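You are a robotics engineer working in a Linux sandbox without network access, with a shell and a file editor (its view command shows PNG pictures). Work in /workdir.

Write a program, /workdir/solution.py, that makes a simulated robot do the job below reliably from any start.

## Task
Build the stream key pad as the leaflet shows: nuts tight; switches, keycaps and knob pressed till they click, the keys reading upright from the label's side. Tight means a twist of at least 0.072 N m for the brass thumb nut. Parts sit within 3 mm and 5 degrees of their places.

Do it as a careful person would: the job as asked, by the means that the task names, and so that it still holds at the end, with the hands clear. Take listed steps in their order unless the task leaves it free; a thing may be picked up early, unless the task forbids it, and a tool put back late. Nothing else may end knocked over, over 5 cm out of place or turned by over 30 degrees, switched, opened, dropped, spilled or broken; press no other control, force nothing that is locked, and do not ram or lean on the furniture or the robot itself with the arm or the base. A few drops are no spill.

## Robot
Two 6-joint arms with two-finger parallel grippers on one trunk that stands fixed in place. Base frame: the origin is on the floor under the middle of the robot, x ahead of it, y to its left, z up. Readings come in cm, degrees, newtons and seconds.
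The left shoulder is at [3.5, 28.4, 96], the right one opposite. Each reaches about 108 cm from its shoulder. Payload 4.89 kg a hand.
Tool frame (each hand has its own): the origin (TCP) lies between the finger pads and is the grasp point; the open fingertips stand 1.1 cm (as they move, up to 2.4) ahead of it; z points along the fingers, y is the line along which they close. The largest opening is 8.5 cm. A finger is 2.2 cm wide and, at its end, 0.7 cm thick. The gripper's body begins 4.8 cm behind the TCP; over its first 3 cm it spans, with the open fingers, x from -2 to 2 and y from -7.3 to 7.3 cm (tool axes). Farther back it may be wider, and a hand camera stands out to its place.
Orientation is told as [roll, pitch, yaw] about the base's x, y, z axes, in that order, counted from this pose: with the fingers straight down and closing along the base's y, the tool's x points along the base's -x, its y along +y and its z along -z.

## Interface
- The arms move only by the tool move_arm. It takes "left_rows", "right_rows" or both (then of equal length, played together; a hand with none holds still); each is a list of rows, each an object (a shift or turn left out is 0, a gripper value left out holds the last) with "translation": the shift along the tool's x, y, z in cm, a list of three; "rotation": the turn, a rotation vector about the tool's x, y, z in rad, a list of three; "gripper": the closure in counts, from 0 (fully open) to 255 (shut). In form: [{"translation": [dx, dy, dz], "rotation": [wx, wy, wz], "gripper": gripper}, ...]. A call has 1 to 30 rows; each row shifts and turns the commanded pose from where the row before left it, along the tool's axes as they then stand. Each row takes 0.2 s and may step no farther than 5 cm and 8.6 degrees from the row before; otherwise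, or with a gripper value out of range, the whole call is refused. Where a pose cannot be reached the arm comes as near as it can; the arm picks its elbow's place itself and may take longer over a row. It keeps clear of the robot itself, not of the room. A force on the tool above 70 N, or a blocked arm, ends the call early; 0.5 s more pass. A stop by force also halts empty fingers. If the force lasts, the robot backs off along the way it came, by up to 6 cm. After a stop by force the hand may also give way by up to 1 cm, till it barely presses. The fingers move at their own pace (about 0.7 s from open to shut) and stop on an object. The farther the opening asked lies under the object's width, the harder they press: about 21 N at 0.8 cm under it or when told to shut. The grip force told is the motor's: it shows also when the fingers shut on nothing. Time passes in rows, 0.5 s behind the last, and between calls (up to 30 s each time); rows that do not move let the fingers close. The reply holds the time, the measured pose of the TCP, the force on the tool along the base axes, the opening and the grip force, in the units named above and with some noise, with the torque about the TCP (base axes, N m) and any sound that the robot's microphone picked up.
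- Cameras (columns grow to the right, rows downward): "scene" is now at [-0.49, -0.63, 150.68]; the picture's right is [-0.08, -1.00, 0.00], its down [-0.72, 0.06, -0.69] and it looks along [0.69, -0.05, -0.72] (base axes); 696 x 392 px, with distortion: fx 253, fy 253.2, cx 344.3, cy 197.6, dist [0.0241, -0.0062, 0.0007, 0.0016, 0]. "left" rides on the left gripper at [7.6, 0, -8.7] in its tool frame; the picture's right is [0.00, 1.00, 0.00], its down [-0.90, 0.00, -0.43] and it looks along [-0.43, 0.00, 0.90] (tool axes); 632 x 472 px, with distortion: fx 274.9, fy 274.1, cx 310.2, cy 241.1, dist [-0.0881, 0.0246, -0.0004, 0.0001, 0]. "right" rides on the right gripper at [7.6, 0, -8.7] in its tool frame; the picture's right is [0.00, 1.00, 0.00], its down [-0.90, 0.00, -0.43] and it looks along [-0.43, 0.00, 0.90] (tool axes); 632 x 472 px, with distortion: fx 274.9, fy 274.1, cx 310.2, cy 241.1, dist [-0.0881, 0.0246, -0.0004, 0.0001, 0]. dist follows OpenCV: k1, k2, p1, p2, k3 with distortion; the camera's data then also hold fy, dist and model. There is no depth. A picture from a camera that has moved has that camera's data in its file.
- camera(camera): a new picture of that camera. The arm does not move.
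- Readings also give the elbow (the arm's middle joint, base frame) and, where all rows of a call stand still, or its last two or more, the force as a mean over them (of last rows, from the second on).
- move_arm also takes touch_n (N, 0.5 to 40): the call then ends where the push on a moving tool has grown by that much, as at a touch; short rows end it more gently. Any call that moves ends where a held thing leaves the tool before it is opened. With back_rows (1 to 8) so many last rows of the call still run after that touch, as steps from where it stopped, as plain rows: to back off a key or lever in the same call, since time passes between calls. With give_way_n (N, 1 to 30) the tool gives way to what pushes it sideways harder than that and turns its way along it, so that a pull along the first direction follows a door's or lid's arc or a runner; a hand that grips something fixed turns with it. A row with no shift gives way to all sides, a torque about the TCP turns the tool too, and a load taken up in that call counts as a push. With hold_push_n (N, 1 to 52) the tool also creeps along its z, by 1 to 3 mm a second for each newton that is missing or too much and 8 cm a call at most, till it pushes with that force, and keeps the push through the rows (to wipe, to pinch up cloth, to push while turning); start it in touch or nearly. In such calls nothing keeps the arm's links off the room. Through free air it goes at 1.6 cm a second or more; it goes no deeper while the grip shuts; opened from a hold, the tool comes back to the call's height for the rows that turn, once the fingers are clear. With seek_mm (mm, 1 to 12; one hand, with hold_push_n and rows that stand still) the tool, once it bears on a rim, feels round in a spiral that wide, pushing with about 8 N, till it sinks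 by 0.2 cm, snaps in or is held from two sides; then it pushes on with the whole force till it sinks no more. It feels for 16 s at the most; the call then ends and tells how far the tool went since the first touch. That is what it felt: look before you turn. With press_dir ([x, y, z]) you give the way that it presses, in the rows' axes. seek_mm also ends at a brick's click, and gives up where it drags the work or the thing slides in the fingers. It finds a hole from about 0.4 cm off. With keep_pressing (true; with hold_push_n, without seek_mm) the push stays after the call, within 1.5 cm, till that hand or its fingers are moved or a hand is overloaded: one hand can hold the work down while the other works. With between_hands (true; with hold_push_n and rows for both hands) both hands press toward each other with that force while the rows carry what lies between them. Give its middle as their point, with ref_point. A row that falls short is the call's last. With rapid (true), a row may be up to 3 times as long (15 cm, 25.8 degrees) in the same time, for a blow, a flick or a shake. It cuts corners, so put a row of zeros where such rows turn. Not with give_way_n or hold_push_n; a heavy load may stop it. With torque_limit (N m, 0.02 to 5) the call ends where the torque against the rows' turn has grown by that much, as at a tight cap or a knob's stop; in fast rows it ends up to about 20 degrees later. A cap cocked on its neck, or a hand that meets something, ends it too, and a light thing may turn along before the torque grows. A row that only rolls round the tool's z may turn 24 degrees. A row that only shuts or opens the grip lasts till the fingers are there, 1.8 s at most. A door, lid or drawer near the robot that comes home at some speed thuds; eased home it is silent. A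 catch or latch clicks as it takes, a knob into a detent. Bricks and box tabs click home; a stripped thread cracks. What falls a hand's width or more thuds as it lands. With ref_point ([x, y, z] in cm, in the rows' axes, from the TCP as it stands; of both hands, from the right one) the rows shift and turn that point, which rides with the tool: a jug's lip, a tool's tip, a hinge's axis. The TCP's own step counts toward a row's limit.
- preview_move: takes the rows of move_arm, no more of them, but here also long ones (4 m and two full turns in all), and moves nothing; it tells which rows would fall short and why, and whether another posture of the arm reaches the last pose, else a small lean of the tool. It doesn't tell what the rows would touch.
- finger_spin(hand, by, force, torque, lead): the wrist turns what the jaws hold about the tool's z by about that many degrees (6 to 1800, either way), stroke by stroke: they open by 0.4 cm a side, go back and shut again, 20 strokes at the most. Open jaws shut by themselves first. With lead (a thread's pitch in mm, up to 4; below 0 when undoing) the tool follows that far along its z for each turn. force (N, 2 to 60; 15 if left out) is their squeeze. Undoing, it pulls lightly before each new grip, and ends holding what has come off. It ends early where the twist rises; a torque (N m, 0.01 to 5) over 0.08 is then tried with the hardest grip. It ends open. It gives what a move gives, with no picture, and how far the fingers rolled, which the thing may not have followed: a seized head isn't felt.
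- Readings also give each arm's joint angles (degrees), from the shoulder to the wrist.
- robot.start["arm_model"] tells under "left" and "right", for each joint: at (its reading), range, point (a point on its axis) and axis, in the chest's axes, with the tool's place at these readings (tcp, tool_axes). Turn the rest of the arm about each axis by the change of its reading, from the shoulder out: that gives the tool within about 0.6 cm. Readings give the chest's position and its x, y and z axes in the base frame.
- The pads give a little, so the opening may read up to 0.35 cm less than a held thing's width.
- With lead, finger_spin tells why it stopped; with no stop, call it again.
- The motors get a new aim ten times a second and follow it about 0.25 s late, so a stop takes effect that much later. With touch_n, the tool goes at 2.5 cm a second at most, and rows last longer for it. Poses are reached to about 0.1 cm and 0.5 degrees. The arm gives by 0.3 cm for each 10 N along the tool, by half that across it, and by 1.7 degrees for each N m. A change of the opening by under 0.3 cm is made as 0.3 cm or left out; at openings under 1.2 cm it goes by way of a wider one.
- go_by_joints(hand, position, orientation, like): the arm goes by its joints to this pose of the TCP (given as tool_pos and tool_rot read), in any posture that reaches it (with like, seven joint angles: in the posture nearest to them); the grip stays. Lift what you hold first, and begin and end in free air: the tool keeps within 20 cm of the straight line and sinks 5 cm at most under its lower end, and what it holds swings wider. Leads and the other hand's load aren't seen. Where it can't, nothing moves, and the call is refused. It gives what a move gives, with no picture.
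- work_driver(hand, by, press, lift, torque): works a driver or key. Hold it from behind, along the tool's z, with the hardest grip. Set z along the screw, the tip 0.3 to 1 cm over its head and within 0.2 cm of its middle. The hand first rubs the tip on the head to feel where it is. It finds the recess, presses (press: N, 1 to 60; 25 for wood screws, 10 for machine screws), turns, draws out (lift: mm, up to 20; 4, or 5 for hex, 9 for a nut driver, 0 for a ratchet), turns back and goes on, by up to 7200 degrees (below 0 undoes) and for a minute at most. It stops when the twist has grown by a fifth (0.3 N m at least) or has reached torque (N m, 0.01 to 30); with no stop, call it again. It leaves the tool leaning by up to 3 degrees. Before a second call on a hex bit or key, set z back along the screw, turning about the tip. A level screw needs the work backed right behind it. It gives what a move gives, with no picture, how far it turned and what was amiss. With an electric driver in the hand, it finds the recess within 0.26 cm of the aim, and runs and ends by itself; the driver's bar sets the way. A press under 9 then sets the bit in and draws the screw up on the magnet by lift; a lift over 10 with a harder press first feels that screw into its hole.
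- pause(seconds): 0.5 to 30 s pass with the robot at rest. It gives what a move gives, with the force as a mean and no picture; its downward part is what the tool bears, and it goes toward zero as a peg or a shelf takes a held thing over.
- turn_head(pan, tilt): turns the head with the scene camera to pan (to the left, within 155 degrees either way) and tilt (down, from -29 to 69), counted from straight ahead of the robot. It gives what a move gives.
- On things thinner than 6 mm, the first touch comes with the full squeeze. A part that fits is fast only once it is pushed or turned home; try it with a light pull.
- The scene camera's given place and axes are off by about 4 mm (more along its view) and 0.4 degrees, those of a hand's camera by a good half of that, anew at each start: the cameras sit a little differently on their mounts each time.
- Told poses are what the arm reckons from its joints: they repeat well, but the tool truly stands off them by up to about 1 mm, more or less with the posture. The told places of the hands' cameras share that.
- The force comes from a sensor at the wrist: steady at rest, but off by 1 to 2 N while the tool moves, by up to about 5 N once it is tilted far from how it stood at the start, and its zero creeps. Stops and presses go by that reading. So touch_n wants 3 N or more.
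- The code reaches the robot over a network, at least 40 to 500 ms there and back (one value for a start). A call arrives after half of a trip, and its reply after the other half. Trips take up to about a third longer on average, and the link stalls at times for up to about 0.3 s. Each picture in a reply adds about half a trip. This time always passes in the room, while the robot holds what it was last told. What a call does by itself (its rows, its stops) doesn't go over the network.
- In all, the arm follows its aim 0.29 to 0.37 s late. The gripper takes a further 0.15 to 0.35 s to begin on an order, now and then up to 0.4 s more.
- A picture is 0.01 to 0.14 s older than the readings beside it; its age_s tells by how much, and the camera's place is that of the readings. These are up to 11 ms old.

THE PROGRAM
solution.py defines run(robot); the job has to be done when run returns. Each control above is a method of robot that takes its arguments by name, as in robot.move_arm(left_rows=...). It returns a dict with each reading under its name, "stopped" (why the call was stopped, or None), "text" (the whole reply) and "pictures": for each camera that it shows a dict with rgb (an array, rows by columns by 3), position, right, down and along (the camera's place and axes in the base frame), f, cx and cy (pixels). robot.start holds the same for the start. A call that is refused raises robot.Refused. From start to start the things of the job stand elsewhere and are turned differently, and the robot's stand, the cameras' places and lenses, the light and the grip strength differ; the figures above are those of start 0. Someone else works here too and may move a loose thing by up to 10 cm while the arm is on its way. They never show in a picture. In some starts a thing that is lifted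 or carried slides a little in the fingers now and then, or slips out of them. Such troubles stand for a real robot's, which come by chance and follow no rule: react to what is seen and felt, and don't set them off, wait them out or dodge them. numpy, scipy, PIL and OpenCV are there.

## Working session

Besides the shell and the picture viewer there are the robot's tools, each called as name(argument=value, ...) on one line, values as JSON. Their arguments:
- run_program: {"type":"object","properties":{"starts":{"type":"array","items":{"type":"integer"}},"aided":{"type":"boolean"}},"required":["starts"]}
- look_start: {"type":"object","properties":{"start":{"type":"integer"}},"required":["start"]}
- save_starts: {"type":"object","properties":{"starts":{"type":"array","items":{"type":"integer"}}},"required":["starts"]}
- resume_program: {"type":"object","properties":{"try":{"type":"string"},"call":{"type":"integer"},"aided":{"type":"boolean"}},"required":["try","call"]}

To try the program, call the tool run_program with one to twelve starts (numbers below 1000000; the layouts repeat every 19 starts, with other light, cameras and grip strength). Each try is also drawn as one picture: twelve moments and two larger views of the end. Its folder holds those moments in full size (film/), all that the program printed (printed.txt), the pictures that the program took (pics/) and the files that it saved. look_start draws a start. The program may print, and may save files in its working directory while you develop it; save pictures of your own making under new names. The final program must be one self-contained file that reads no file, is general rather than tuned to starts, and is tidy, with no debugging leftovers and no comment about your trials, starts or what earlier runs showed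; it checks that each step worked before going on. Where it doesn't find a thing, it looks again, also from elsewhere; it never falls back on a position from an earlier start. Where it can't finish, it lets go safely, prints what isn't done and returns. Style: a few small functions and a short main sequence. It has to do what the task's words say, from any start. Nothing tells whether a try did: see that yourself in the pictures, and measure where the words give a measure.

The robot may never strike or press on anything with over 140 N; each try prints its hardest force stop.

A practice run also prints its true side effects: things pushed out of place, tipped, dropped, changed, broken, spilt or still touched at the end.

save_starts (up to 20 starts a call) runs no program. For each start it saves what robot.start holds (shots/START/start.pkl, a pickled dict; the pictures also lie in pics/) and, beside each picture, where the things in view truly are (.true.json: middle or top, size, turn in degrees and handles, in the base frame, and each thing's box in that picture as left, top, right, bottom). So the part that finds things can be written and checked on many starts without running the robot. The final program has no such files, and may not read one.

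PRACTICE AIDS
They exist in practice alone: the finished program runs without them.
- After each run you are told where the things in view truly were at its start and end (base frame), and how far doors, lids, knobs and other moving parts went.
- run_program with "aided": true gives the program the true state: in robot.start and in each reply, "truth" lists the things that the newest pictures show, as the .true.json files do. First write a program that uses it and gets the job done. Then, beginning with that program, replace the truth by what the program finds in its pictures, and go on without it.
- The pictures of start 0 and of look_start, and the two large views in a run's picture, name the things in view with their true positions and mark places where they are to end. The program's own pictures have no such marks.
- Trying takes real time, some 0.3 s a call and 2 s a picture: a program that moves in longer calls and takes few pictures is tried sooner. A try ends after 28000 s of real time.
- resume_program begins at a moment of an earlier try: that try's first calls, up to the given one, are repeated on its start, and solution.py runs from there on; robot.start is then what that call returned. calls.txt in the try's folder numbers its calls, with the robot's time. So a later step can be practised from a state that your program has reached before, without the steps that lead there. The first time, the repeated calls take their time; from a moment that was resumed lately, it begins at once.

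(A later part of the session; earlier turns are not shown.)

```bash
cd /workdir; wc -l src/*.py; cat src/i_job.py
```

```text
   83 src/a_head.py
  119 src/b_models.py
  218 src/c_vision.py
  284 src/d_find.py
  126 src/e_hand.py
   48 src/f_look.py
  123 src/g_bench.py
  223 src/h_plan.py
  459 src/i_job.py
 1683 total


# ---------------------------------------------------------------- finding, taking and setting down

def locate_layer(bench, part):
    """Finds a loose layer from close by, where it was seen or else on the pad. Returns the hand that saw it and its pose."""
    for near in (bench.loose[part], bench.pad):
        hand = hand_for(bench, near[:3, 3], bench.seat(part))
        views = close_views(hand, near[:3, 3], 9, 6.5)
        T, share = fit_long(part.kind, [near, search_layer(part, near, views)], views)
        log('  long', title(part), sh(T), share, np.array(colour_shares(part, T, views)))
        if share > 0.55 and max(colour_shares(part, T, views)) > 0.45:
            bench.loose[part] = T
            return hand, T
    raise Failed(f'the {title(part)} is not where it was seen')


def covering(views, bench, parts):
    """The views without what some small parts on the pad cover."""
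    solids = [solid + part.seat for part in parts if not is_long(part) for solid in SHAPES[part.kind].solids]
    return [view.without(solids, bench.pad) for view in views]


def past_walls(views, bench, part):
    """The views, for a dark part without the pad's sides, which are as dark."""
    body = np.r_[block(17.2, 5.55, 0, BASE_TOP), rectangle(16.8, 4.8, PLATE_TOP)]
    return [view.without([body], bench.pad, but=[rectangle(16.3, 4.3, PLATE_TOP)]) if part.kind in ('switch', 'knob') else view
            for view in views]


def places_at_pad(bench, part):
    """Looks for a small part on and beside the pad, where the picture from above does not show it."""
    grid = level_grid(pose((0, 0, 0.7)), 11.6, 5.6, 0.2)
    grid[(np.abs(grid[..., :2]) < (8.6, 2.6)).all(2), 2] += PLATE_TOP
    views = close_views(hand_for(bench, bench.pad[:3, 3], bench.pad), bench.pad[:3, 3], 12, 8.5)
    views = past_walls(covering(views, bench, bench.mounted), bench, part)
    yield from colour_peaks(part.colour, apply(bench.pad, grid), views)


def match_small(bench, part, at, views):
    """The pose of a small part near a place, and its score. On the pad it may lie behind the mounted parts or over them."""
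    on_pad = (np.abs(apply(inv(bench.pad), at)[:2]) < (9, 3)).all()
    sights = [covering(views, bench, bench.mounted)] + [views] * int(on_pad)
    return max((fit_small(part, at, past_walls(sight, bench, part)) for sight in sights), key=lambda found: found[1])


def identify(bench, part, at, views):
    """The pose of a small part, if it is this one that lies near a place and not one of the others."""
    T, score = match_small(bench, part, at, views)
    if any(other.kind == part.kind and norm(T[:3, 3] - bench.seat(other)[:3, 3]) < 1 for other in bench.mounted):
        return None
    rivals = (match_small(bench, other, at, views) for other in [NUTS[0], KNOB] + SWITCHES + KEYCAPS if other[:2] != part[:2])
    if score > 0.82 or score > 0.5 and all(other < score or norm(R[:2, 3] - T[:2, 3]) > 1.6 for R, other in rivals):
        return T


def locate_small(bench, part):
    """Finds a loose small part from close by, one that was lost first at the pad. Returns the hand that saw it and its pose."""
    places = bench.places(part), places_at_pad(bench, part)
    for at in chain(bench.set_aside, *(places[::-1] if part in bench.homes else places)):
        hand = hand_for(bench, at, bench.seat(part))
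        T = identify(bench, part, at, close_views(hand, at, 7.3, 3.6))
        log('place', at, 'found' if T is not None else 'no')
        if T is not None:
            return hand, T
    raise Failed(f'the {title(part)} is not where it was seen')


def pick_up(bench, hand, part, grasp):
    if grasp.tool is None:
        raise Failed(f'there is no way to grasp the {title(part)}')
    log('grasp', title(part), hand.side, sh(grasp.part), 'cost', grasp.cost, 'open', grasp.opening, 'turn', grasp.turn, untwist(inv(grasp.part) @ grasp.tool @ DOWN) * K)
    bench.tries.setdefault(part, []).append(grasp.tool)
    start = backed(grasp.tool, np.clip((HOVER - grasp.tool[2, 3]) / -grasp.tool[2, 2], 4, 8))
    hand.move(start, opening=grasp.opening)
    hand.move(backed(grasp.tool, 2), step=2)
    if hand.move(grasp.tool, step=0.4, touch_n=4) and norm(hand.pose[:3, 3] - grasp.tool[:3, 3]) > 0.3:
        raise Failed(f'something is in the way of the {title(part)}')
    hand.set_opening(grasp.grip.width - grasp.grip.give - 0.9)
    hand.rows([{}])
    if hand.reading('finger_force') < 3 or not -0.45 < grasp.grip.width - hand.opening < 0.45 + 1.5 * grasp.grip.give:
        raise Failed(f'the fingers missed the {title(part)}')
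    miss = inv(hand.pose) @ grasp.tool
    miss[1, 3] = 0  # the fingers centre the part
    hand.hold = Hold(part, miss @ inv(grasp.tool) @ grasp.part, grasp.turn)
    bench.erase(part, grasp.part)
    hand.rise()


def let_go(hand):
    """Opens the fingers a little and draws them back."""
    give, hand.hold = GRIPS[hand.hold.part.kind].give if hand.hold else 0, None
    hand.set_opening(min(8.5, hand.opening + 1.3 + 1.5 * give))
    hand.move(backed(hand.pose, 2.5), step=1.5)
    hand.rise()


def set_down(hand, tool):
    hand.move(raised(tool, HOVER - tool[2, 3]))
    hand.move(raised(tool, 2), step=2)
    hand.move(raised(tool, -0.4), step=0.35, touch_n=3)
    let_go(hand)


def set_aside(bench, hand):
    """Puts what a hand holds on a free spot."""
    part, grip, _ = hand.hold
    hand.rise()
    for tool in (resting_poses if is_long(part) else standing_poses)(bench, hand):
        if hand.reaches(tool) and hand.reaches(raised(tool, 5)):
            bench.set_aside = [apply(tool @ grip, (0, 0, 0.5))]
            if part in LAYERS:
                bench.loose[part] = tool @ grip
            return set_down(hand, tool)
    raise Failed(f'there is no room to set the {title(part)} down')


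def push_clear(bench, hand, part, push):
    """Pushes a layer that the fingers cannot get round into the open."""
    T = bench.loose[part]
    log('slide', title(part), sh(T), 'cost', push.cost, push.shift, sh(push.tool))
    bench.tries.setdefault(part, []).append(push.tool)
    hand.move(raised(push.tool, HOVER - push.tool[2, 3]), opening=0)
    hand.move(raised(push.tool, 2), step=2)
    if hand.move(push.tool, step=0.4, touch_n=4):
        hand.move(raised(hand.pose, 0.15))
    hand.move(pose(push.shift) @ hand.pose, step=0.4, touch_n=8)
    hand.move(pose(-0.1 * push.shift) @ hand.pose)
    hand.rise()
    bench.erase(part, T)
    bench.loose[part] = pose(0.7 * push.shift) @ T


def fetch(bench, part):
    """Returns a hand that holds a part so that it can go to its seat, after as many pushes and regrips as that takes."""
    for attempt in range(7):
        hand, T = (locate_layer if is_long(part) else locate_small)(bench, part)
        bench.set_aside, grasp = [], choose_grasp(bench, hand, part, T, bench.seat(part))
        if is_long(part) and grasp.cost > 10:
            if attempt % 2 == 0 and bench.buried(1.8) and not bench.buried() and tilt_of(T) < 5:
                set_up_pad(bench, in_the_way=True)
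                continue
            if (push := choose_push(bench, hand, part, T)).cost < grasp.cost:
                push_clear(bench, hand, part, push)
                continue
        bench.homes.setdefault(part, T)
        pick_up(bench, hand, part, grasp)
        if grasp.turn is not None:
            return hand
        set_aside(bench, hand)
    raise Failed(f'the {title(part)} cannot be taken the right way')


# ---------------------------------------------------------------- measuring the pad and the parts

def measure_pad(bench):
    """Finds the pad from close by, and its front by the label."""
    top = top_of(bench.mounted)
    T = bench.seat(top)
    hand = hand_for(bench, T[:3, 3], T)
    T, share = fit_long(top.kind, [T], covering(close_views(hand, T[:3, 3], 9, 6.5), bench, bench.mounted))
    if share < 0.4:
        raise Failed('the pad is not where it was seen')
    T = max((T @ inv(pose(top.seat)) @ pose(yaw=yaw) for yaw in (0, 180)), key=lambda T: T[:3, 1] @ (T[:3, 3] - hand.shoulder))
    hand.move(viewpoint(hand, apply(T, (0, -7, 0)), 9, yaw_of(T) + 90), opening=8.5)
    bench.pad = T if has_label(T, hand.look()) else T @ pose(yaw=180)
    log('pad', sh(bench.pad), share)
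    return hand


def set_up_pad(bench, in_the_way=False):
    """Makes sure that the pad stands level, free and within reach."""
    bench.ready = False
    for moves in range(4):
        hand, goal = measure_pad(bench), better_pad_pose(bench, in_the_way and not moves)
        if goal is None:
            bench.ready = True
            return
        log('move pad to', sh(goal))
        bench.homes[BASE] = bench.pad
        pick_up(bench, hand, BASE, choose_grasp(bench, hand, BASE, bench.pad, goal))
        bench.pad = goal @ pose(yaw=hand.hold.turn)
        set_down(hand, bench.pad @ inv(hand.hold.grip))
    raise Failed('the pad cannot be brought within reach')


def side_views(hand, tool, pad):
    """Views from either side of a tool pose above the pad."""
    views = []
    for side in (5, -5):
        beside = raised(pose(side * pad[:3, 1]) @ tool, HOVER - tool[2, 3])
        hand.move(beside if hand.reaches(beside) else raised(tool, HOVER - tool[2, 3]), opening=3.0)
        views.append(hand.look())
    return views


def track_pad(bench, views, parts):
    """Measures the pad, with some parts on it, anew in the frame of the hand that took the views. False if it is not there."""
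    last = raised(bench.pad, BOARD - bench.pad[2, 3])
    for step in (0.4, 0.9):
        T, share = best_fit(stack(parts), [last @ pose((x, y, 0)) for x, y in product((0, step, -step), repeat=2)], views, LEVEL)
        log('track', untwist(inv(last) @ T) * K, share, 'z', T[2, 3])
        if share > (0.62 if step < 0.5 else 0.52):
            bench.pad = T
            return True
    return False


def check_grip(hand, earlier):
    """Measures how the part sits in the fingers. They centre and square it, but it may have slid between them."""
    part, grip, _ = hand.hold
    view, shape = hand.look(), SHAPES[part.kind]
    if part.kind == 'foam':
        shape = Shape(*([piece * (1, hand.opening / GRIPS['foam'].width, 1) for piece in pieces] for pieces in shape))
    if is_long(part):
        T, share = fit(shape, view.tool @ grip, [view], FREE, (9, 6, 4, 3, 2, 1.5))
        log('held', untwist(inv(view.tool @ grip) @ T) * K, share, hand.opening)
        grip, steady = inv(view.tool) @ T, share > 0.5
    else:
        square, body = pose(grip[:3, 3]) @ DOWN, Shape(shape.solids[:1], shape.rims or [shape.solids[0][-4:]])
        T, share = fit(body, view.tool @ square, [steady_view(earlier + [view])], (0.3, FIXED, FIXED, FIXED, 0.03, FIXED))
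        slide, turn = untwist(inv(view.tool @ square) @ T)[0], yaw_of(inv(square) @ grip)
        log('held', untwist(inv(view.tool @ square) @ T) * K, share, hand.opening)
        grip = square @ pose((slide, 0, 0), 90 * round(turn / 90) if SYMMETRY[part.kind] else turn)
        steady = share > 0.52 and abs(slide) < 0.14
        if part.kind == 'keycap':
            log('legend', read_legend(part.colour, view.tool @ grip, [view]))
            steady &= read_legend(part.colour, view.tool @ grip, [view]).argmax() == 0
    if not steady:
        raise Failed(f'the {title(part)} has shifted in the fingers')
    hand.hold = hand.hold._replace(grip=grip)


def layer_sits(bench, views, part):
    log('colour', np.array(colour_shares(part, bench.seat(part), views)))
    if np.mean(colour_shares(part, bench.seat(part), views)) < 0.5 or not track_pad(bench, views, bench.mounted + [part]):
        return False
    T, share = best_fit(SHAPES[part.kind], [raised(bench.seat(part), height) for height in (0, 0.5, 1, 1.5)], views, FREE)
    miss = untwist(inv(bench.seat(part)) @ T)
    log('sits', title(part), miss * K, share)
    return share > 0.45 and (np.abs(miss) < (0.3, 0.3, 0.5, 0.15, 0.035, 0.035)).all()


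def small_part_sits(bench, views, part):
    """It may still stand proud of its seat."""
    others = [other for other in bench.mounted if other != part]
    if not track_pad(bench, covering(views, bench, [part]), others):
        return False
    views, shape = covering(views, bench, others), Shape(SHAPES[part.kind].solids[:3], SHAPES[part.kind].rims)
    slack = (0.3, 0.3, 0.3, FIXED, FIXED, 0.2 if SYMMETRY[part.kind] else FIXED)
    T, share = best_fit(shape, [raised(bench.seat(part), height) for height in (0, 0.4)], views, slack)
    miss = untwist(inv(bench.seat(part)) @ T)
    if part.kind == 'keycap':
        match = read_legend(part.colour, T, views)[0]
    else:
        match = max(Patch(part, view, apply(T, (0, 0, 0.7))).overlap(T) for view in views)
    log('sits', title(part), miss * K, share, match, 1)
    return share > 0.45 and match > 0.63 and norm(miss[:2]) < 0.3 and -0.35 < miss[2] < 0.7 and abs(miss[5]) < 0.09


def sits(bench, hand, part):
    """Whether a part is seen on its seat, at a first look or at a second one from elsewhere."""
    check = layer_sits if is_long(part) else small_part_sits
    tools = [tool_over(bench, hand, part, 3, turns) for turns in ((0, 180), (35, 145, 215, 325))]
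    return any(check(bench, side_views(hand, tool, bench.pad), part) for tool in tools)


# ---------------------------------------------------------------- putting parts on and making them fast

def height_over(hand, tool):
    return hand.pose[2, 3] - tool[2, 3]


def clicks(reply):
    return 'snap' in reply['text'] or 'click' in reply['text']


def push(hand, force, **options):
    """Presses along the fingers. Returns True if something clicked."""
    return clicks(hand.rows([{}] * 5, hold_push_n=force, **options))


def lower_onto_seat(bench, hand):
    """Brings the held part over its seat and down till it touches. Returns the tool pose that would seat it."""
    def goal():
        return bench.seat(hand.hold.part, hand.hold.turn) @ inv(hand.hold.grip)

    views, held = side_views(hand, goal(), bench.pad), SHAPES[hand.hold.part.kind].solids
    if not track_pad(bench, [view.without(held, view.tool @ hand.hold.grip) for view in views], bench.mounted):
        bench.ready = False
        raise Failed('the pad has moved')
    hand.move(raised(goal(), HOVER - goal()[2, 3]))
    check_grip(hand, views)
    hand.move(raised(goal(), 2.1), step=1)
    hand.move(raised(goal(), -0.25), step=0.25, touch_n=3)
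    log('down', untwist(inv(goal()) @ hand.pose) * K)
    return goal()


def slip_on(hand, goal):
    """Lets the held layer down over the studs. If it has stopped on them, it is pushed, and then they are felt for."""
    limit = 0.3 if hand.hold.part.kind == 'plate' else 0.6
    for options in ({}, {'seek_mm': 3}):
        if height_over(hand, goal) > limit:
            push(hand, 8, **options)
            log('sought' if options else 'pushed', untwist(inv(goal) @ hand.pose) * K)
    if height_over(hand, goal) > limit:
        raise Failed(f'the {title(hand.hold.part)} does not go over the studs')
    let_go(hand)
    return True


def press_in(hand, goal):
    """Presses the held part onto its seat and lets go. Returns True if it clicked."""
    clicked = push(hand, 6)
    log('pushed', height_over(hand, goal))
    if not clicked and height_over(hand, goal) > 0.27:
        clicked = push(hand, 10, seek_mm=3)
        log('sought', untwist(inv(goal) @ hand.pose) * K)
        if not clicked and height_over(hand, goal) > 0.27 and 'it sank' not in hand.reply['text']:
            raise Failed(f'the {title(hand.hold.part)} does not go in')
    clicked = clicked or push(hand, 15)
    clicked |= clicks(hand.rows([{}]))
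    log('clicked', clicked, height_over(hand, goal))
    let_go(hand)
    return clicked


def spin(hand, angle, torque):
    """Screws a nut on by some angle. Returns True once it resists with the torque."""
    reply = hand.call('finger_spin', hand=hand.side, by=angle, lead=0.7, torque=torque)
    if 'nothing' in reply['text']:
        raise Failed('the nut is not between the fingers')
    return 'rose to the torque' in reply['text']


def screw_tight(hand):
    """Returns True if the nut between the fingers has got tight."""
    hand.hold = None
    tight = any(spin(hand, 1800, 0.085) and spin(hand, 90, 0.11) for _ in range(4))
    hand.rise()
    return tight


def place(bench, part):
    """Puts a part on its seat. Returns True if it is fast there."""
    hand = fetch(bench, part)
    goal = lower_onto_seat(bench, hand)
    fast = slip_on(hand, goal) if is_long(part) else screw_tight(hand) if part.kind == 'nut' else press_in(hand, goal)
    if not sits(bench, hand, part):
        raise Failed(f'the {title(part)} does not sit right')
    return fast


def tighten(bench, hand, part):
    """Turns a nut that rests on its stud. Returns True if it has got tight."""
    tool = closed_on(GRIPS['nut'], tool_over(bench, hand, part, GRIPS['nut'].middle, range(0, 360, 20)), 0.1)
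    hand.move(raised(tool, 2.5), opening=3.0)
    if hand.move(tool, step=0.4, touch_n=4) and height_over(hand, tool) > 0.3:
        raise Failed('something is in the way of the nut')
    return screw_tight(hand)


def press_home(bench, hand, part):
    """Presses with the shut fingertips on a part that rests on its seat. Returns True if it is home."""
    tool = tool_over(bench, hand, part, corners(part.kind)[:, 2].max() + fingertip(0))
    hand.move(raised(tool, 1.5), opening=0)
    hand.move(raised(tool, -0.4), step=0.25, touch_n=3)
    log('top', height_over(hand, tool))
    home = push(hand, 32) or abs(height_over(hand, tool)) < 0.25
    log('pressed', height_over(hand, tool), home)
    hand.move(backed(hand.pose, 2.5))
    return home


def secure(bench, part):
    if not (tighten if part.kind == 'nut' else press_home)(bench, bench.working, part):
        bench.tries.pop(part, None)  # so that it is taken off and put on anew
        raise Failed(f'the {title(part)} does not get fast')


def seen_on_seat(bench, part):
    return sits(bench, hand_for(bench, bench.seat(part)[:3, 3], bench.seat(part)), part)


def mount(bench, part):
    """Puts a part on, unless a mishap has left it on its seat already, and makes it fast."""
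    if part in bench.tries and seen_on_seat(bench, part):
        fast = is_long(part)
    else:
        fast = place(bench, part)
    if not fast or DEV_SECURE(part):
        secure(bench, part)
    bench.loose.pop(part, None)
    bench.mounted.append(part)


def retighten(bench, part):
    """Tries a nut again, as the other one's pull on the foam may have eased it."""
    if not seen_on_seat(bench, part):
        raise Failed('the nut is not on its stud')
    secure(bench, part)


# ---------------------------------------------------------------- the job

def free_hands(bench):
    for hand in bench.hands:
        if hand.hold:
            set_aside(bench, hand)
        elif hand.pose[2, 3] < HOVER - 1:
            let_go(hand)


def persist(bench, step, part):
    """Does a step. After a mishap the hands are freed and the table is looked over before it is tried again."""
    for attempt in range(ATTEMPTS):
        try:
            if attempt or bench.picture is None:
                free_hands(bench)
                bench.survey(attempt)
            if not bench.ready:
                set_up_pad(bench)
            return step(bench, part)
        except (Failed, ValueError) as trouble:  # a ValueError comes of pictures that show nothing to fit
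            print(trouble)
            log('TROUBLE', repr(trouble))
    raise Failed(f'giving up on the {title(part)}')


def withdraw(bench):
    """Lets go of whatever the hands hold and takes them clear of the table."""
    for _ in range(3):
        try:
            free_hands(bench)
            for hand in bench.hands:
                park(hand)
            return
        except Failed as trouble:
            print(trouble)


ATTEMPTS = 12
STEPS = [(mount, part) for part in LAYERS + NUTS] + [(retighten, NUTS[0])]
STEPS += [(mount, part) for part in SWITCHES + KEYCAPS + [KNOB]]


def run(robot):
    bench, steps = Bench(robot), list(STEPS)
    withdraw(bench)
    try:
        while steps:
            persist(bench, *steps[0])
            del steps[0]
    except Failed as trouble:
        print(trouble)
    withdraw(bench)
    left = ', '.join(f'{step.__name__} the {title(part)}' for step, part in steps)
    print(f'Not done: {left}.' if left else 'The key pad is built.')
```

```bash
cd /workdir; cat src/h_plan.py; cat src/e_hand.py
```

```text
# ---------------------------------------------------------------- choosing grasps and places

# part: its pose as the hand will carry it; turn: its yaw on its goal, or None if it has to be set down first
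Grasp = namedtuple('Grasp', 'cost tool grip part turn opening', defaults=[None, None])
Push = namedtuple('Push', 'cost tool shift')
Hold = namedtuple('Hold', 'part grip turn')  # grip: the part's pose in the tool frame


def strain(hand, *tools):
    """How awkward the worst of some poses is for an arm."""
    if not all(hand.reaches(tool) for tool in tools):
        return np.inf
    return max((roll / 120) ** 2 + max(0, 2 - slack) for _, slack, roll, _ in map(hand.posture, tools))


def repeats(bench, part, tool):
    """How often a part has been tried with the fingers about there."""
    def fingers(T):
        return np.r_[T[:3, 3], 2 * T[:3, 2], 2 * np.outer(T[:3, 1], T[:3, 1]).ravel()]
    return sum(np.exp(-norm(fingers(tool) - fingers(tried)) ** 2 / 3) for tried in bench.tries.get(part, []))


def closed_on(grip, middle, less=0):
    """The tool pose of a grip whose fingers point at `middle`, `less` short of the usual depth."""
    return middle @ pose((0, 0, grip.depth - less - fingertip(grip.width)))


def direct_grasps(hand, part, T, goal):
    """Grasps from which a part goes straight to its goal, with the fingers closing across the pad."""
    period = SYMMETRY[part.kind] or 20
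    ways = product((0, 1.5, -1.5, 3, -3), (0, 10, -10, 20, -20), (0, 0.15)) if is_long(part) else [(0, 0, 0)]
    ways = [(GRIPS[part.kind], *way) for way in ways] + [(GRIPS['encoder'], SHAFT, 0, 0)] * (part.kind == 'circuit board')
    for (grip, shift, lean, less), side in product(ways, range(0, 360, min(period, 180))):
        tool = closed_on(grip, downward((shift, 0, grip.middle), side, lean), less)
        cost = abs(shift) * (1 + (part == BASE)) + abs(lean) / 8 + 5 * less / grip.middle
        for turn in range(0, 360, period):
            if part.kind == 'nut' or (turn + side) % 180 == 0:
                end = goal @ pose(yaw=turn) @ tool
                yield Grasp(cost + strain(hand, end, raised(end, 4)), T @ tool, grip, T, turn)


def loose_grasps(part, T):
    """Grasps from which a small part is set down upright, or as nearly so as can be."""
    grip = GRIPS[part.kind]
    for side in range(0, 360, SYMMETRY[part.kind] and 90 or 20):
        across = (T @ pose(yaw=side))[:3, 1]
        slant, yaw = np.degrees(np.arcsin(abs(across[2]))), np.degrees(np.arctan2(-across[0], across[1]))
        for lean, less in product(range(-45, 31, 15), (-0.3, 0, 0.25, 0.5) if slant < 46 else ()):
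            tool = closed_on(grip, downward(apply(T, (0, 0, grip.middle)), yaw, lean), less)
            crooked = np.degrees(np.arccos(np.clip(-tool[:3, 2] @ T[:3, 2], -1, 1)))
            left = tilt_of(upright_lean(inv(tool) @ T) @ inv(tool) @ T)
            yield Grasp(10 + (slant + left) / 4 + (crooked + abs(lean)) / 30 + 4 * abs(less + 0.1), tool, grip, T)


def rough_grasps(part, T):
    """Grasps from any side that at least bring an awkwardly lying small part into the open."""
    for yaw in range(0, 360, 15):
        points = apply(pose(yaw=-yaw) @ T, corners(part.kind))
        middle, width = (points.min(0) + points.max(0)) / 2, round(np.ptp(points[:, 1]), 1)
        for lean, shift, depth in product(range(-30, 46, 15), (0, 0.6, -0.6), (0.35, 0)):
            grip = Grip(width, 0, depth, 0.4)
            tool = pose(yaw=yaw) @ closed_on(grip, downward(middle + (shift, 0, 0), 0, lean))
            yield Grasp(35 + 8 * width + abs(lean) / 8 + 10 * abs(shift) - 15 * depth, tool, grip, T)


def upright_lean(grip):
    """The tool's orientation, at yaw 0, that holds a part most nearly upright."""
    return min((downward((0, 0, 0), 0, lean) for lean in range(-50, 31, 5)), key=lambda R: tilt_of(R @ grip))


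def slope_of(T):
    """How steeply a layer rises across its width, towards its y."""
    return np.degrees(np.arcsin(T[2, 1]))


def leans(T):
    """Whether a layer leans on something with one long edge down on the board, where no finger gets beside it."""
    return abs(slope_of(T)) > 8 and T[2, 3] - 2.4 * abs(T[2, 1]) < BOARD + 0.4


def layer_grasps(part, T):
    """Grasps from which a layer is laid down elsewhere: by its edges near an end, or by its faces if it leans steeply."""
    edges, faces, up = GRIPS[part.kind], Grip(thickness(part), 0, 1.1), np.sign(slope_of(T))
    for shift, side in product(range(-7, 8), (0, 180)):
        for less in (0, 0.15) if abs(shift) > 3 else ():
            tool = closed_on(edges, downward((shift, 0, edges.middle), side), less)
            yield Grasp(abs(shift) + 5 * less / edges.middle, T @ tool, edges, T)
        if abs(slope_of(T)) > 28:
            roll = -up * min(45, 90 - abs(slope_of(T)))
            top = T @ pose((shift, 2.4 * up, faces.width / 2), roll=roll - slope_of(T))
            lying = top @ inv(pose((shift, 0.5 * up, 3.9), roll=-40 * up))  # let go on its lower edge, it falls face up
            yield Grasp(6 + abs(shift), closed_on(faces, top @ downward((0, 0, 0), side)), faces, lying)


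def choose_grasp(bench, hand, part, T, goal):
    """The cheapest grasp that the arm reaches and that keeps the fingers off everything else."""
    things, ground, best = bench.obstacles(part, T), bench.ground(), Grasp(200, None, None, None)
    others = () if part == BASE else layer_grasps(part, T) if is_long(part) else chain(loose_grasps(part, T), rough_grasps(part, T))
    options = [(grasp.cost + strain(hand, grasp.tool, backed(grasp.tool, 5)) + 4 * repeats(bench, part, grasp.tool), grasp)
               for grasp in (*direct_grasps(hand, part, T, goal), *others)
               if not (part in LAYERS and leans(T) and grasp.grip == GRIPS[part.kind])]
    for (cost, grasp), gap in product(sorted(options, key=lambda option: option[0]), (0.7, 0.4, 0.2)):
        if cost < best.cost:
            opening = grasp.grip.width + 2 * gap
            points = apply(grasp.tool, np.r_[hand_points(opening), hand_points(grasp.grip.width - 1.6 * grasp.grip.give)[::3]])
            room = clearance(points, things).min()
            overlap = max(0, -min(room, clearance(points, ground).min()) - 0.02)
            cost += 3 * (0.7 - gap) + 5 * max(0, 0.4 - room) + 150 * overlap
            best = min(best, grasp._replace(cost=cost, opening=opening), key=lambda grasp: grasp.cost)
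    return best


def spare_reach(hand, points):
    return min(hand.posture(downward(at))[1] for at in np.reshape(points, (-1, 3)))


def hand_for(bench, at, goal):
    """The hand that reaches a place best; one that also reaches the goal comes first."""
    def merit(hand):
        spare = spare_reach(hand, [*at[:2], HOVER])
        return spare + 100 * (min(spare, spare_reach(hand, [*goal[:2, 3], HOVER])) > 1.5)
    return bench.take(max(bench.hands, key=merit))


def free_spots(bench, obstacles, half_x, half_y, yaws):
    """Poses on the kit board at which a rectangle stays clear of the edges and of all things, each with its room."""
    area = level_grid(pose((0, 0, 0.3)), half_x, half_y, 0.5).reshape(-1, 3)
    for at, yaw in product(level_grid(bench.board, 27, 12, 1.5).reshape(-1, 3), yaws):
        room = room_at(bench, obstacles, apply(pose(at, yaw), area))
        if room > 0:
            yield pose(at, yaw), room


def room_at(bench, obstacles, points):
    edge = ((30, 15) - np.abs(apply(inv(bench.board), points)[:, :2])).min()
    return min(edge, clearance(points, obstacles).min()) if edge > 0 else edge


def pad_cost(bench, obstacles, T):
    """How badly a pose of the pad suits the work: too far for a hand, too crowded or too near the board's edge."""
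    left, right = (spare_reach(hand, apply(T, [(x, 0, HOVER - BOARD) for x in STUDS])) for hand in bench.hands)
    body, sides = (level_grid(T @ pose((0, 0, z)), x, y, 0.7).reshape(-1, 3) for x, y, z in ((8.4, 2.8, 0.3), (4.9, 4.2, 0.9)))
    crowding = max(0, 0.8 - room_at(bench, obstacles, body)) + max(0, -clearance(sides, obstacles).min())
    return 20 * crowding + 100 * (left < 2) + 15 * (right < 2) + 50 * (tilt_of(T) > 2)


def better_pad_pose(bench, in_the_way):
    """Where the pad should be moved to, or None if it may stay."""
    obstacles = bench.obstacles(BASE)
    cost = pad_cost(bench, obstacles, bench.pad) + 12 * in_the_way
    if cost < 12:
        return None
    spots = [T for T, room in free_spots(bench, obstacles, 9, 3.5, range(0, 180, 15))]
    costs = [pad_cost(bench, obstacles, T) + 0.1 * norm(T[:3, 3] - bench.pad[:3, 3]) + abs(wrap(yaw_of(T) - yaw_of(bench.pad), 180)) / 60
             + sum(0.5 * max(0, 7 - spare_reach(hand, apply(T, [(x, 0, 7) for x in STUDS]))) for hand in bench.hands)
             + (2 + 6 * in_the_way) * max(0, 2.5 - room_at(bench, obstacles, apply(T, corners('base')))) for T in spots]
    return spots[np.argmin(costs)] if spots and min(costs) < cost else None


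def sideways_pushes(bench, T):
    """Pushes on the upper edge of a leaning layer that let it down flat: their cost, start and shift."""
    up, deck = np.sign(slope_of(T)), top_of(bench.mounted)
    uphill = up * pose(yaw=yaw_of(T))[:3, 1]
    for offset, height in product(range(-4, 5, 2), (0, deck.seat[2] + thickness(deck))):
        edge = apply(T, (offset, 2.4 * up, 0.3))
        if abs(slope_of(T)) > 8 and edge[2] > BOARD + height:
            yield abs(offset) + height, np.r_[edge[:2], BOARD + height + 0.15] + 1.6 * uphill, -5 * uphill


def endways_pushes(bench, T, obstacles):
    """Pushes on the end of a layer that make room beside it: their cost, start and shift."""
    body = level_grid(T @ pose((0, 0, 0.2)), 8.4, 2.4, 0.6).reshape(-1, 3)
    sides = level_grid(raised(T, 0.3), 7.6, 3.2, 0.4)[[0, -1]]
    for way, length in product((1, -1), (3, 5, 7, 10)):
        along = way * pose(yaw=yaw_of(T))[:3, 0]
        rubbing = sum(np.mean(clearance(body + k * length * along, obstacles) < -0.1) ** 0.5 for k in (0.3, 0.6, 1))
        beside = clearance(sides + length * along, obstacles).min(0)
        room = max(beside[k:k + 7].min() for k in range(len(beside) - 6))
        overhang = max(0, (np.abs(apply(inv(bench.board), T[:3, 3] + length * along)[:2]) - (28, 12)).max())
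        cost = 40 * rubbing + 10 * max(0, 0.7 - room) + 5 * overhang + 0.3 * length + min(abs(slope_of(T)), 15)
        for offset in (0, 0.7, -0.7, 1.4, -1.4):
            end = apply(T, (-way * 8.4, offset, 0))
            yield cost + abs(offset), np.r_[end[:2], max(end[2] - 0.6, BOARD + 0.15)] - 1.7 * along, (length + 0.6) * along


def choose_push(bench, hand, part, T):
    """The cheapest push with the shut fingers that may free a layer."""
    obstacles, options = bench.obstacles(part, T), []
    for (cost, tip, shift), turn in product([*sideways_pushes(bench, T), *endways_pushes(bench, T, obstacles)], (0, 180)):
        tool = backed(downward(tip, yaw_of(T) + turn), fingertip(0))
        room = min(clearance(apply(tool, hand_points(0)) + k * shift, obstacles).min() for k in (0, 0.3, 0.6, 1))
        cost += 10 + 8 * max(0, 0.4 - room) + 30 * max(0, -room) + 8 * repeats(bench, part, tool)
        options.append(Push(cost + strain(hand, raised(tool, 4), pose(shift) @ tool), tool, shift))
    return min(options, key=lambda push: push.cost)


def resting_poses(bench, hand):
    """Tool poses that lay the held long part down, best first: back where it was, else on a free spot."""
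    part, grip, _ = hand.hold
    yield from (bench.homes[part] @ pose(yaw=yaw) @ inv(grip) for yaw in (0, 180) if part in bench.homes)
    spots = free_spots(bench, bench.obstacles(part), 9, 3.5, range(0, 360, 30))
    yield from (T @ inv(grip) for T, room in sorted(spots, key=lambda spot: -spot[1]))


def standing_poses(bench, hand):
    """Tool poses that stand the held small part on a free spot from which it can be taken to its seat, best first."""
    part, grip, _ = hand.hold
    seat, lean, options = bench.seat(part)[:3, 3] + (0, 0, 4), upright_lean(grip), []
    turns = [pose(yaw=yaw) @ lean for yaw in range(0, 360, 15)]
    turns = [pose(-np.r_[(R @ grip)[:2, 3], apply(R @ grip, corners(part.kind))[:, 2].min()]) @ R for R in turns]
    for spot, room in free_spots(bench, bench.obstacles(), 1, 1, [0]):
        at = spot[:3, 3] + (0, 0, 4)
        onward = max(spare_reach(other, [at, seat]) for other in bench.hands)
        options.append((3 * max(0, 4 - room) + 10 * max(0, 4 - onward) + max(0, 4 - spare_reach(hand, at)) + 0.05 * norm(at - seat), spot))
    for _, spot in sorted(options, key=lambda option: option[0]):
        yield min((spot @ R for R in turns), key=lambda tool: strain(hand, tool, raised(tool, 5)))


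def tool_over(bench, hand, part, height, turns=(0, 180)):
    """The handiest tool pose that points down at a part's seat from a height above it."""
    return min((bench.seat(part) @ downward((0, 0, height), turn) for turn in turns), key=lambda tool: strain(hand, raised(tool, 2)))


# ---------------------------------------------------------------- moving a hand

def downward(at, yaw=0.0, lean=0.0):
    """A tool pose with the camera looking towards `yaw`; a positive lean swings the fingers that way."""
    return pose(at, yaw, -lean) @ DOWN


def backed(T, distance):
    return T @ pose((0, 0, -distance))


def swing_and_yaw(T):
    """Splits a tool's orientation into the lean of its fingers (a rotation vector) and a turn about the vertical."""
    axis = np.cross([0, 0, -1], T[:3, 2])
    swing = axis * np.arctan2(norm(axis), -T[2, 2]) / (norm(axis) + 1e-12)
    return swing, yaw_of(twist(np.r_[0, 0, 0, -swing]) @ T @ DOWN)


class Hand:
    """One arm. Its poses are told in the frame in which its own calibrated camera sees the table."""

    def __init__(self, robot, side):
        self.robot, self.side, self.reply = robot, side, robot.start
        self.inward = 1 if side == 'right' else -1
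        self.shoulder = np.array([6.0, -42.0 * self.inward, 96.0])
        self.mount_error, self.gain, self.offset = np.eye(4), np.ones(3), np.zeros(3)
        self.calibrated = False
        self.lag = np.eye(4)  # from the measured pose to the commanded one
        self.hold = None

    def reading(self, name):
        return self.reply[f'{self.side}_{name}']

    @property
    def pose(self):
        roll, pitch, yaw = self.reading('tool_rot')
        return pose(self.offset + self.reading('tool_pos'), yaw, pitch, roll) @ DOWN

    @property
    def opening(self):
        return self.reading('gripper_width')

    def posture(self, T):
        """For a tool pose: the arm's heading, its spare reach, the last joint's angle and the wrist's height."""
        wrist = T[:3, 3] - 24.2 * T[:3, 2] - self.shoulder
        heading = np.arctan2(wrist[1], wrist[0]) - self.inward * np.arcsin(min(1, 13.4 / norm(wrist[:2])))
        ahead = np.array([np.cos(heading), np.sin(heading), 0])
        link = np.cross(T[:3, 2], [-ahead[1], ahead[0], 0])
        link /= norm(link)
        end = wrist - 10 * link
        roll = np.degrees(np.arctan2(link @ T[:3, 1], -link @ T[:3, 0]))
        return np.degrees(heading), 81.7 - np.hypot(end @ ahead, end[2]), roll, min(end[2], wrist[2]) + self.shoulder[2]

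    def reaches(self, T, spare=0.7):
        _, slack, roll, height = self.posture(T)
        return slack > spare and abs(roll) < 166 and height > 80.5

    def path(self, start, end, step):
        """Poses from start to end; the hand turns the way round that its last joint allows."""
        ends = []
        for T in (start, end):
            swing, yaw = swing_and_yaw(T)
            heading = self.posture(T)[0]
            ends.append(np.r_[T[:3, 3], swing, heading + wrap(yaw - heading)])
        d = ends[1] - ends[0]
        count = int(max(norm(d[:3]) / step, np.hypot(np.degrees(norm(d[3:6])), d[6]) / 7.6)) + 1
        return [twist(a) @ downward((0, 0, 0), a[6]) for a in np.linspace(*ends, count + 1)[1:]]

    def call(self, name, **arguments):
        try:
            self.reply, self.lag = getattr(self.robot, name)(**arguments), np.eye(4)
        except self.robot.Refused as refusal:
            raise Failed(f'the robot refused {name}: {refusal}') from refusal
        if self.hold and self.reading('finger_force') < 1:
            part, self.hold = self.hold.part, None
            raise Failed(f'the {title(part)} has slipped out of the fingers')
        return self.reply

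    def rows(self, rows, **options):
        return self.call('move_arm', **{f'{self.side}_rows': rows}, **options)

    def play(self, target, step, opening, options):
        poses = [self.pose @ self.lag]
        poses += self.path(poses[0], target, step)
        steps = [untwist(inv(a) @ b) for a, b in zip(poses, poses[1:])]
        rows = [{'translation': d[:3].tolist(), 'rotation': d[3:].tolist()} for d in steps] + [{}]
        if opening is not None and not self.hold:
            rows[0]['gripper'] = counts(opening)
        for chunk in np.array_split(rows, (len(rows) + 29) // 30):
            if self.rows(list(chunk), **options)['stopped']:
                return self.reply['stopped']

    def move(self, target, step=4.8, opening=None, **options):
        """Goes to a pose, in rows of `step` cm. Returns True if a touch ended the move."""
        for _ in range(3):
            stop = self.play(target, step, opening, options)
            miss = untwist(inv(self.pose) @ target)
            if stop and 'held thing' not in stop:
                if 'touch_n' in options:
                    return True
                raise Failed(f'the {self.side} arm stopped: {stop}')
            if not stop and norm(miss[:3]) < 0.35 and norm(miss[3:]) < 0.04:
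                self.lag = twist(0.6 * miss)
                return False
        raise Failed(f'the {self.side} arm fell short')

    def rise(self, height=HOVER):
        if self.pose[2, 3] < height - 0.5:
            self.move(raised(self.pose, height - self.pose[2, 3]), step=2)

    def set_opening(self, opening):
        lag = self.lag
        self.rows([{'gripper': counts(opening)}])
        self.lag = lag

    def look(self):
        picture = self.robot.camera(camera=self.side)['pictures'][self.side]
        view = View(picture, self.opening, self.mount_error, self.gain)
        self.offset = view.tool[:3, 3] - self.reading('tool_pos')
        return view


def counts(opening):
    return int(np.clip(round(255 * (1 - opening / 8.5)), 0, 255))
```

```bash
cd /workdir; ls; ls runs 2>/dev/null | tail -30; cat scratch/t86.py; cat scratch/nutlib.py; cat tools/final.py
```

```text
pics
runs
scratch
shots
solution.py
src
start0
tools
021_start119
021_start120
021_start121
021_start122
021_start123
021_start124
021_start125
022_start122
023_start115
024_start126
024_start127
024_start128
024_start129
024_start130
024_start131
024_start132
024_start133
025_start132
026_start134
026_start135
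026_start136
026_start137
026_start138
026_start139
026_start140
026_start141
026_start142
026_start143
026_start144
026_start145
exec(open('/workdir/scratch/nutlib.py').read())
C=load_near()
class B: pass
for i,c in enumerate(C):
    if i%2!=int(sys.argv[1]) or i in (6,7,32,34): continue
    b=B(); b.pad=c['pad']; part=c['part']; tr=c['truth']
    at=c['at'] if i not in (21,22) else np.array(tr['centre'])+(0.3,-0.3,0.2)
    out=[]
    for ms in (c['mounted'],):
        t=time.time(); vs=covering(c['views'],b,ms)
        T=identify(part,at,b.pad,vs)
        if T is None: out.append('None'); continue
        q=fit_small(part,at,past_walls(part,b.pad,vs))[1]
        e=norm(apply(T,(0,0,0.47*corners(part.kind)[:,2].max()))-tr['centre'])
        out.append('tilt %.0f/%d err %.2f q %.2f %s'%(tilt_of(T),tr['tilt'],e,q,'BAD' if e>0.45 or abs(tilt_of(T)-tr['tilt'])>15 else ''))
    print(i,c['run'][-3:],title(part),'old',c['old'],'dist %.1f'%norm(at[:2]-tr['centre'][:2]),out,flush=True)
exec(open('/workdir/tools/at.py').read())
def load_nuts():
    cases=pickle.load(open('/workdir/scratch/nuts.pkl','rb'))
    for c in cases:
        vs=[]
        for d in c['views']:
            v=View.__new__(View); v.__dict__.update(d); v.rgb=v.rgb.astype(np.float32); vs.append(v)
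        c['views']=vs
    return cases
def crop(v,at,r=36,k=4):
    u,w=v.project(at).round().astype(int); im=np.pad(v.rgb,((r,r),(r,r),(0,0)))[w:w+2*r,u:u+2*r]
    return cv2.resize(im.clip(0,255).astype(np.uint8),None,fx=k,fy=k,interpolation=cv2.INTER_CUBIC)
ALL=[p for f,p in STEPS if f is mount]
def load_near():
    cases=pickle.load(open('/workdir/scratch/near.pkl','rb'))
    for c in cases:
        vs=[]
        for d in c['views']:
            v=View.__new__(View); v.__dict__.update(d); v.rgb=v.rgb.astype(np.float32); vs.append(v)
        c['views']=vs; c['part']=ALL[c['step']]; c['mounted']=ALL[:c['step']]
    return cases
# builds the tidy solution.py from src/
import glob,re,ast,sys
s=''.join(open(f).read() for f in sorted(glob.glob('/workdir/src/[a-y]_*.py')))
s='\n'.join(l for l in s.split('\n') if not re.match(r'\s*log\(',l)).replace(' or DEV_SECURE(part)','')
ast.parse(s)
assert not re.search(r'\blog\(\'|DEV_|\bsh\(|\* K\b',s)
open(sys.argv[1] if len(sys.argv)>1 else '/workdir/solution.py','w').write(s)
print(len(s.split('\n')),'lines')
```

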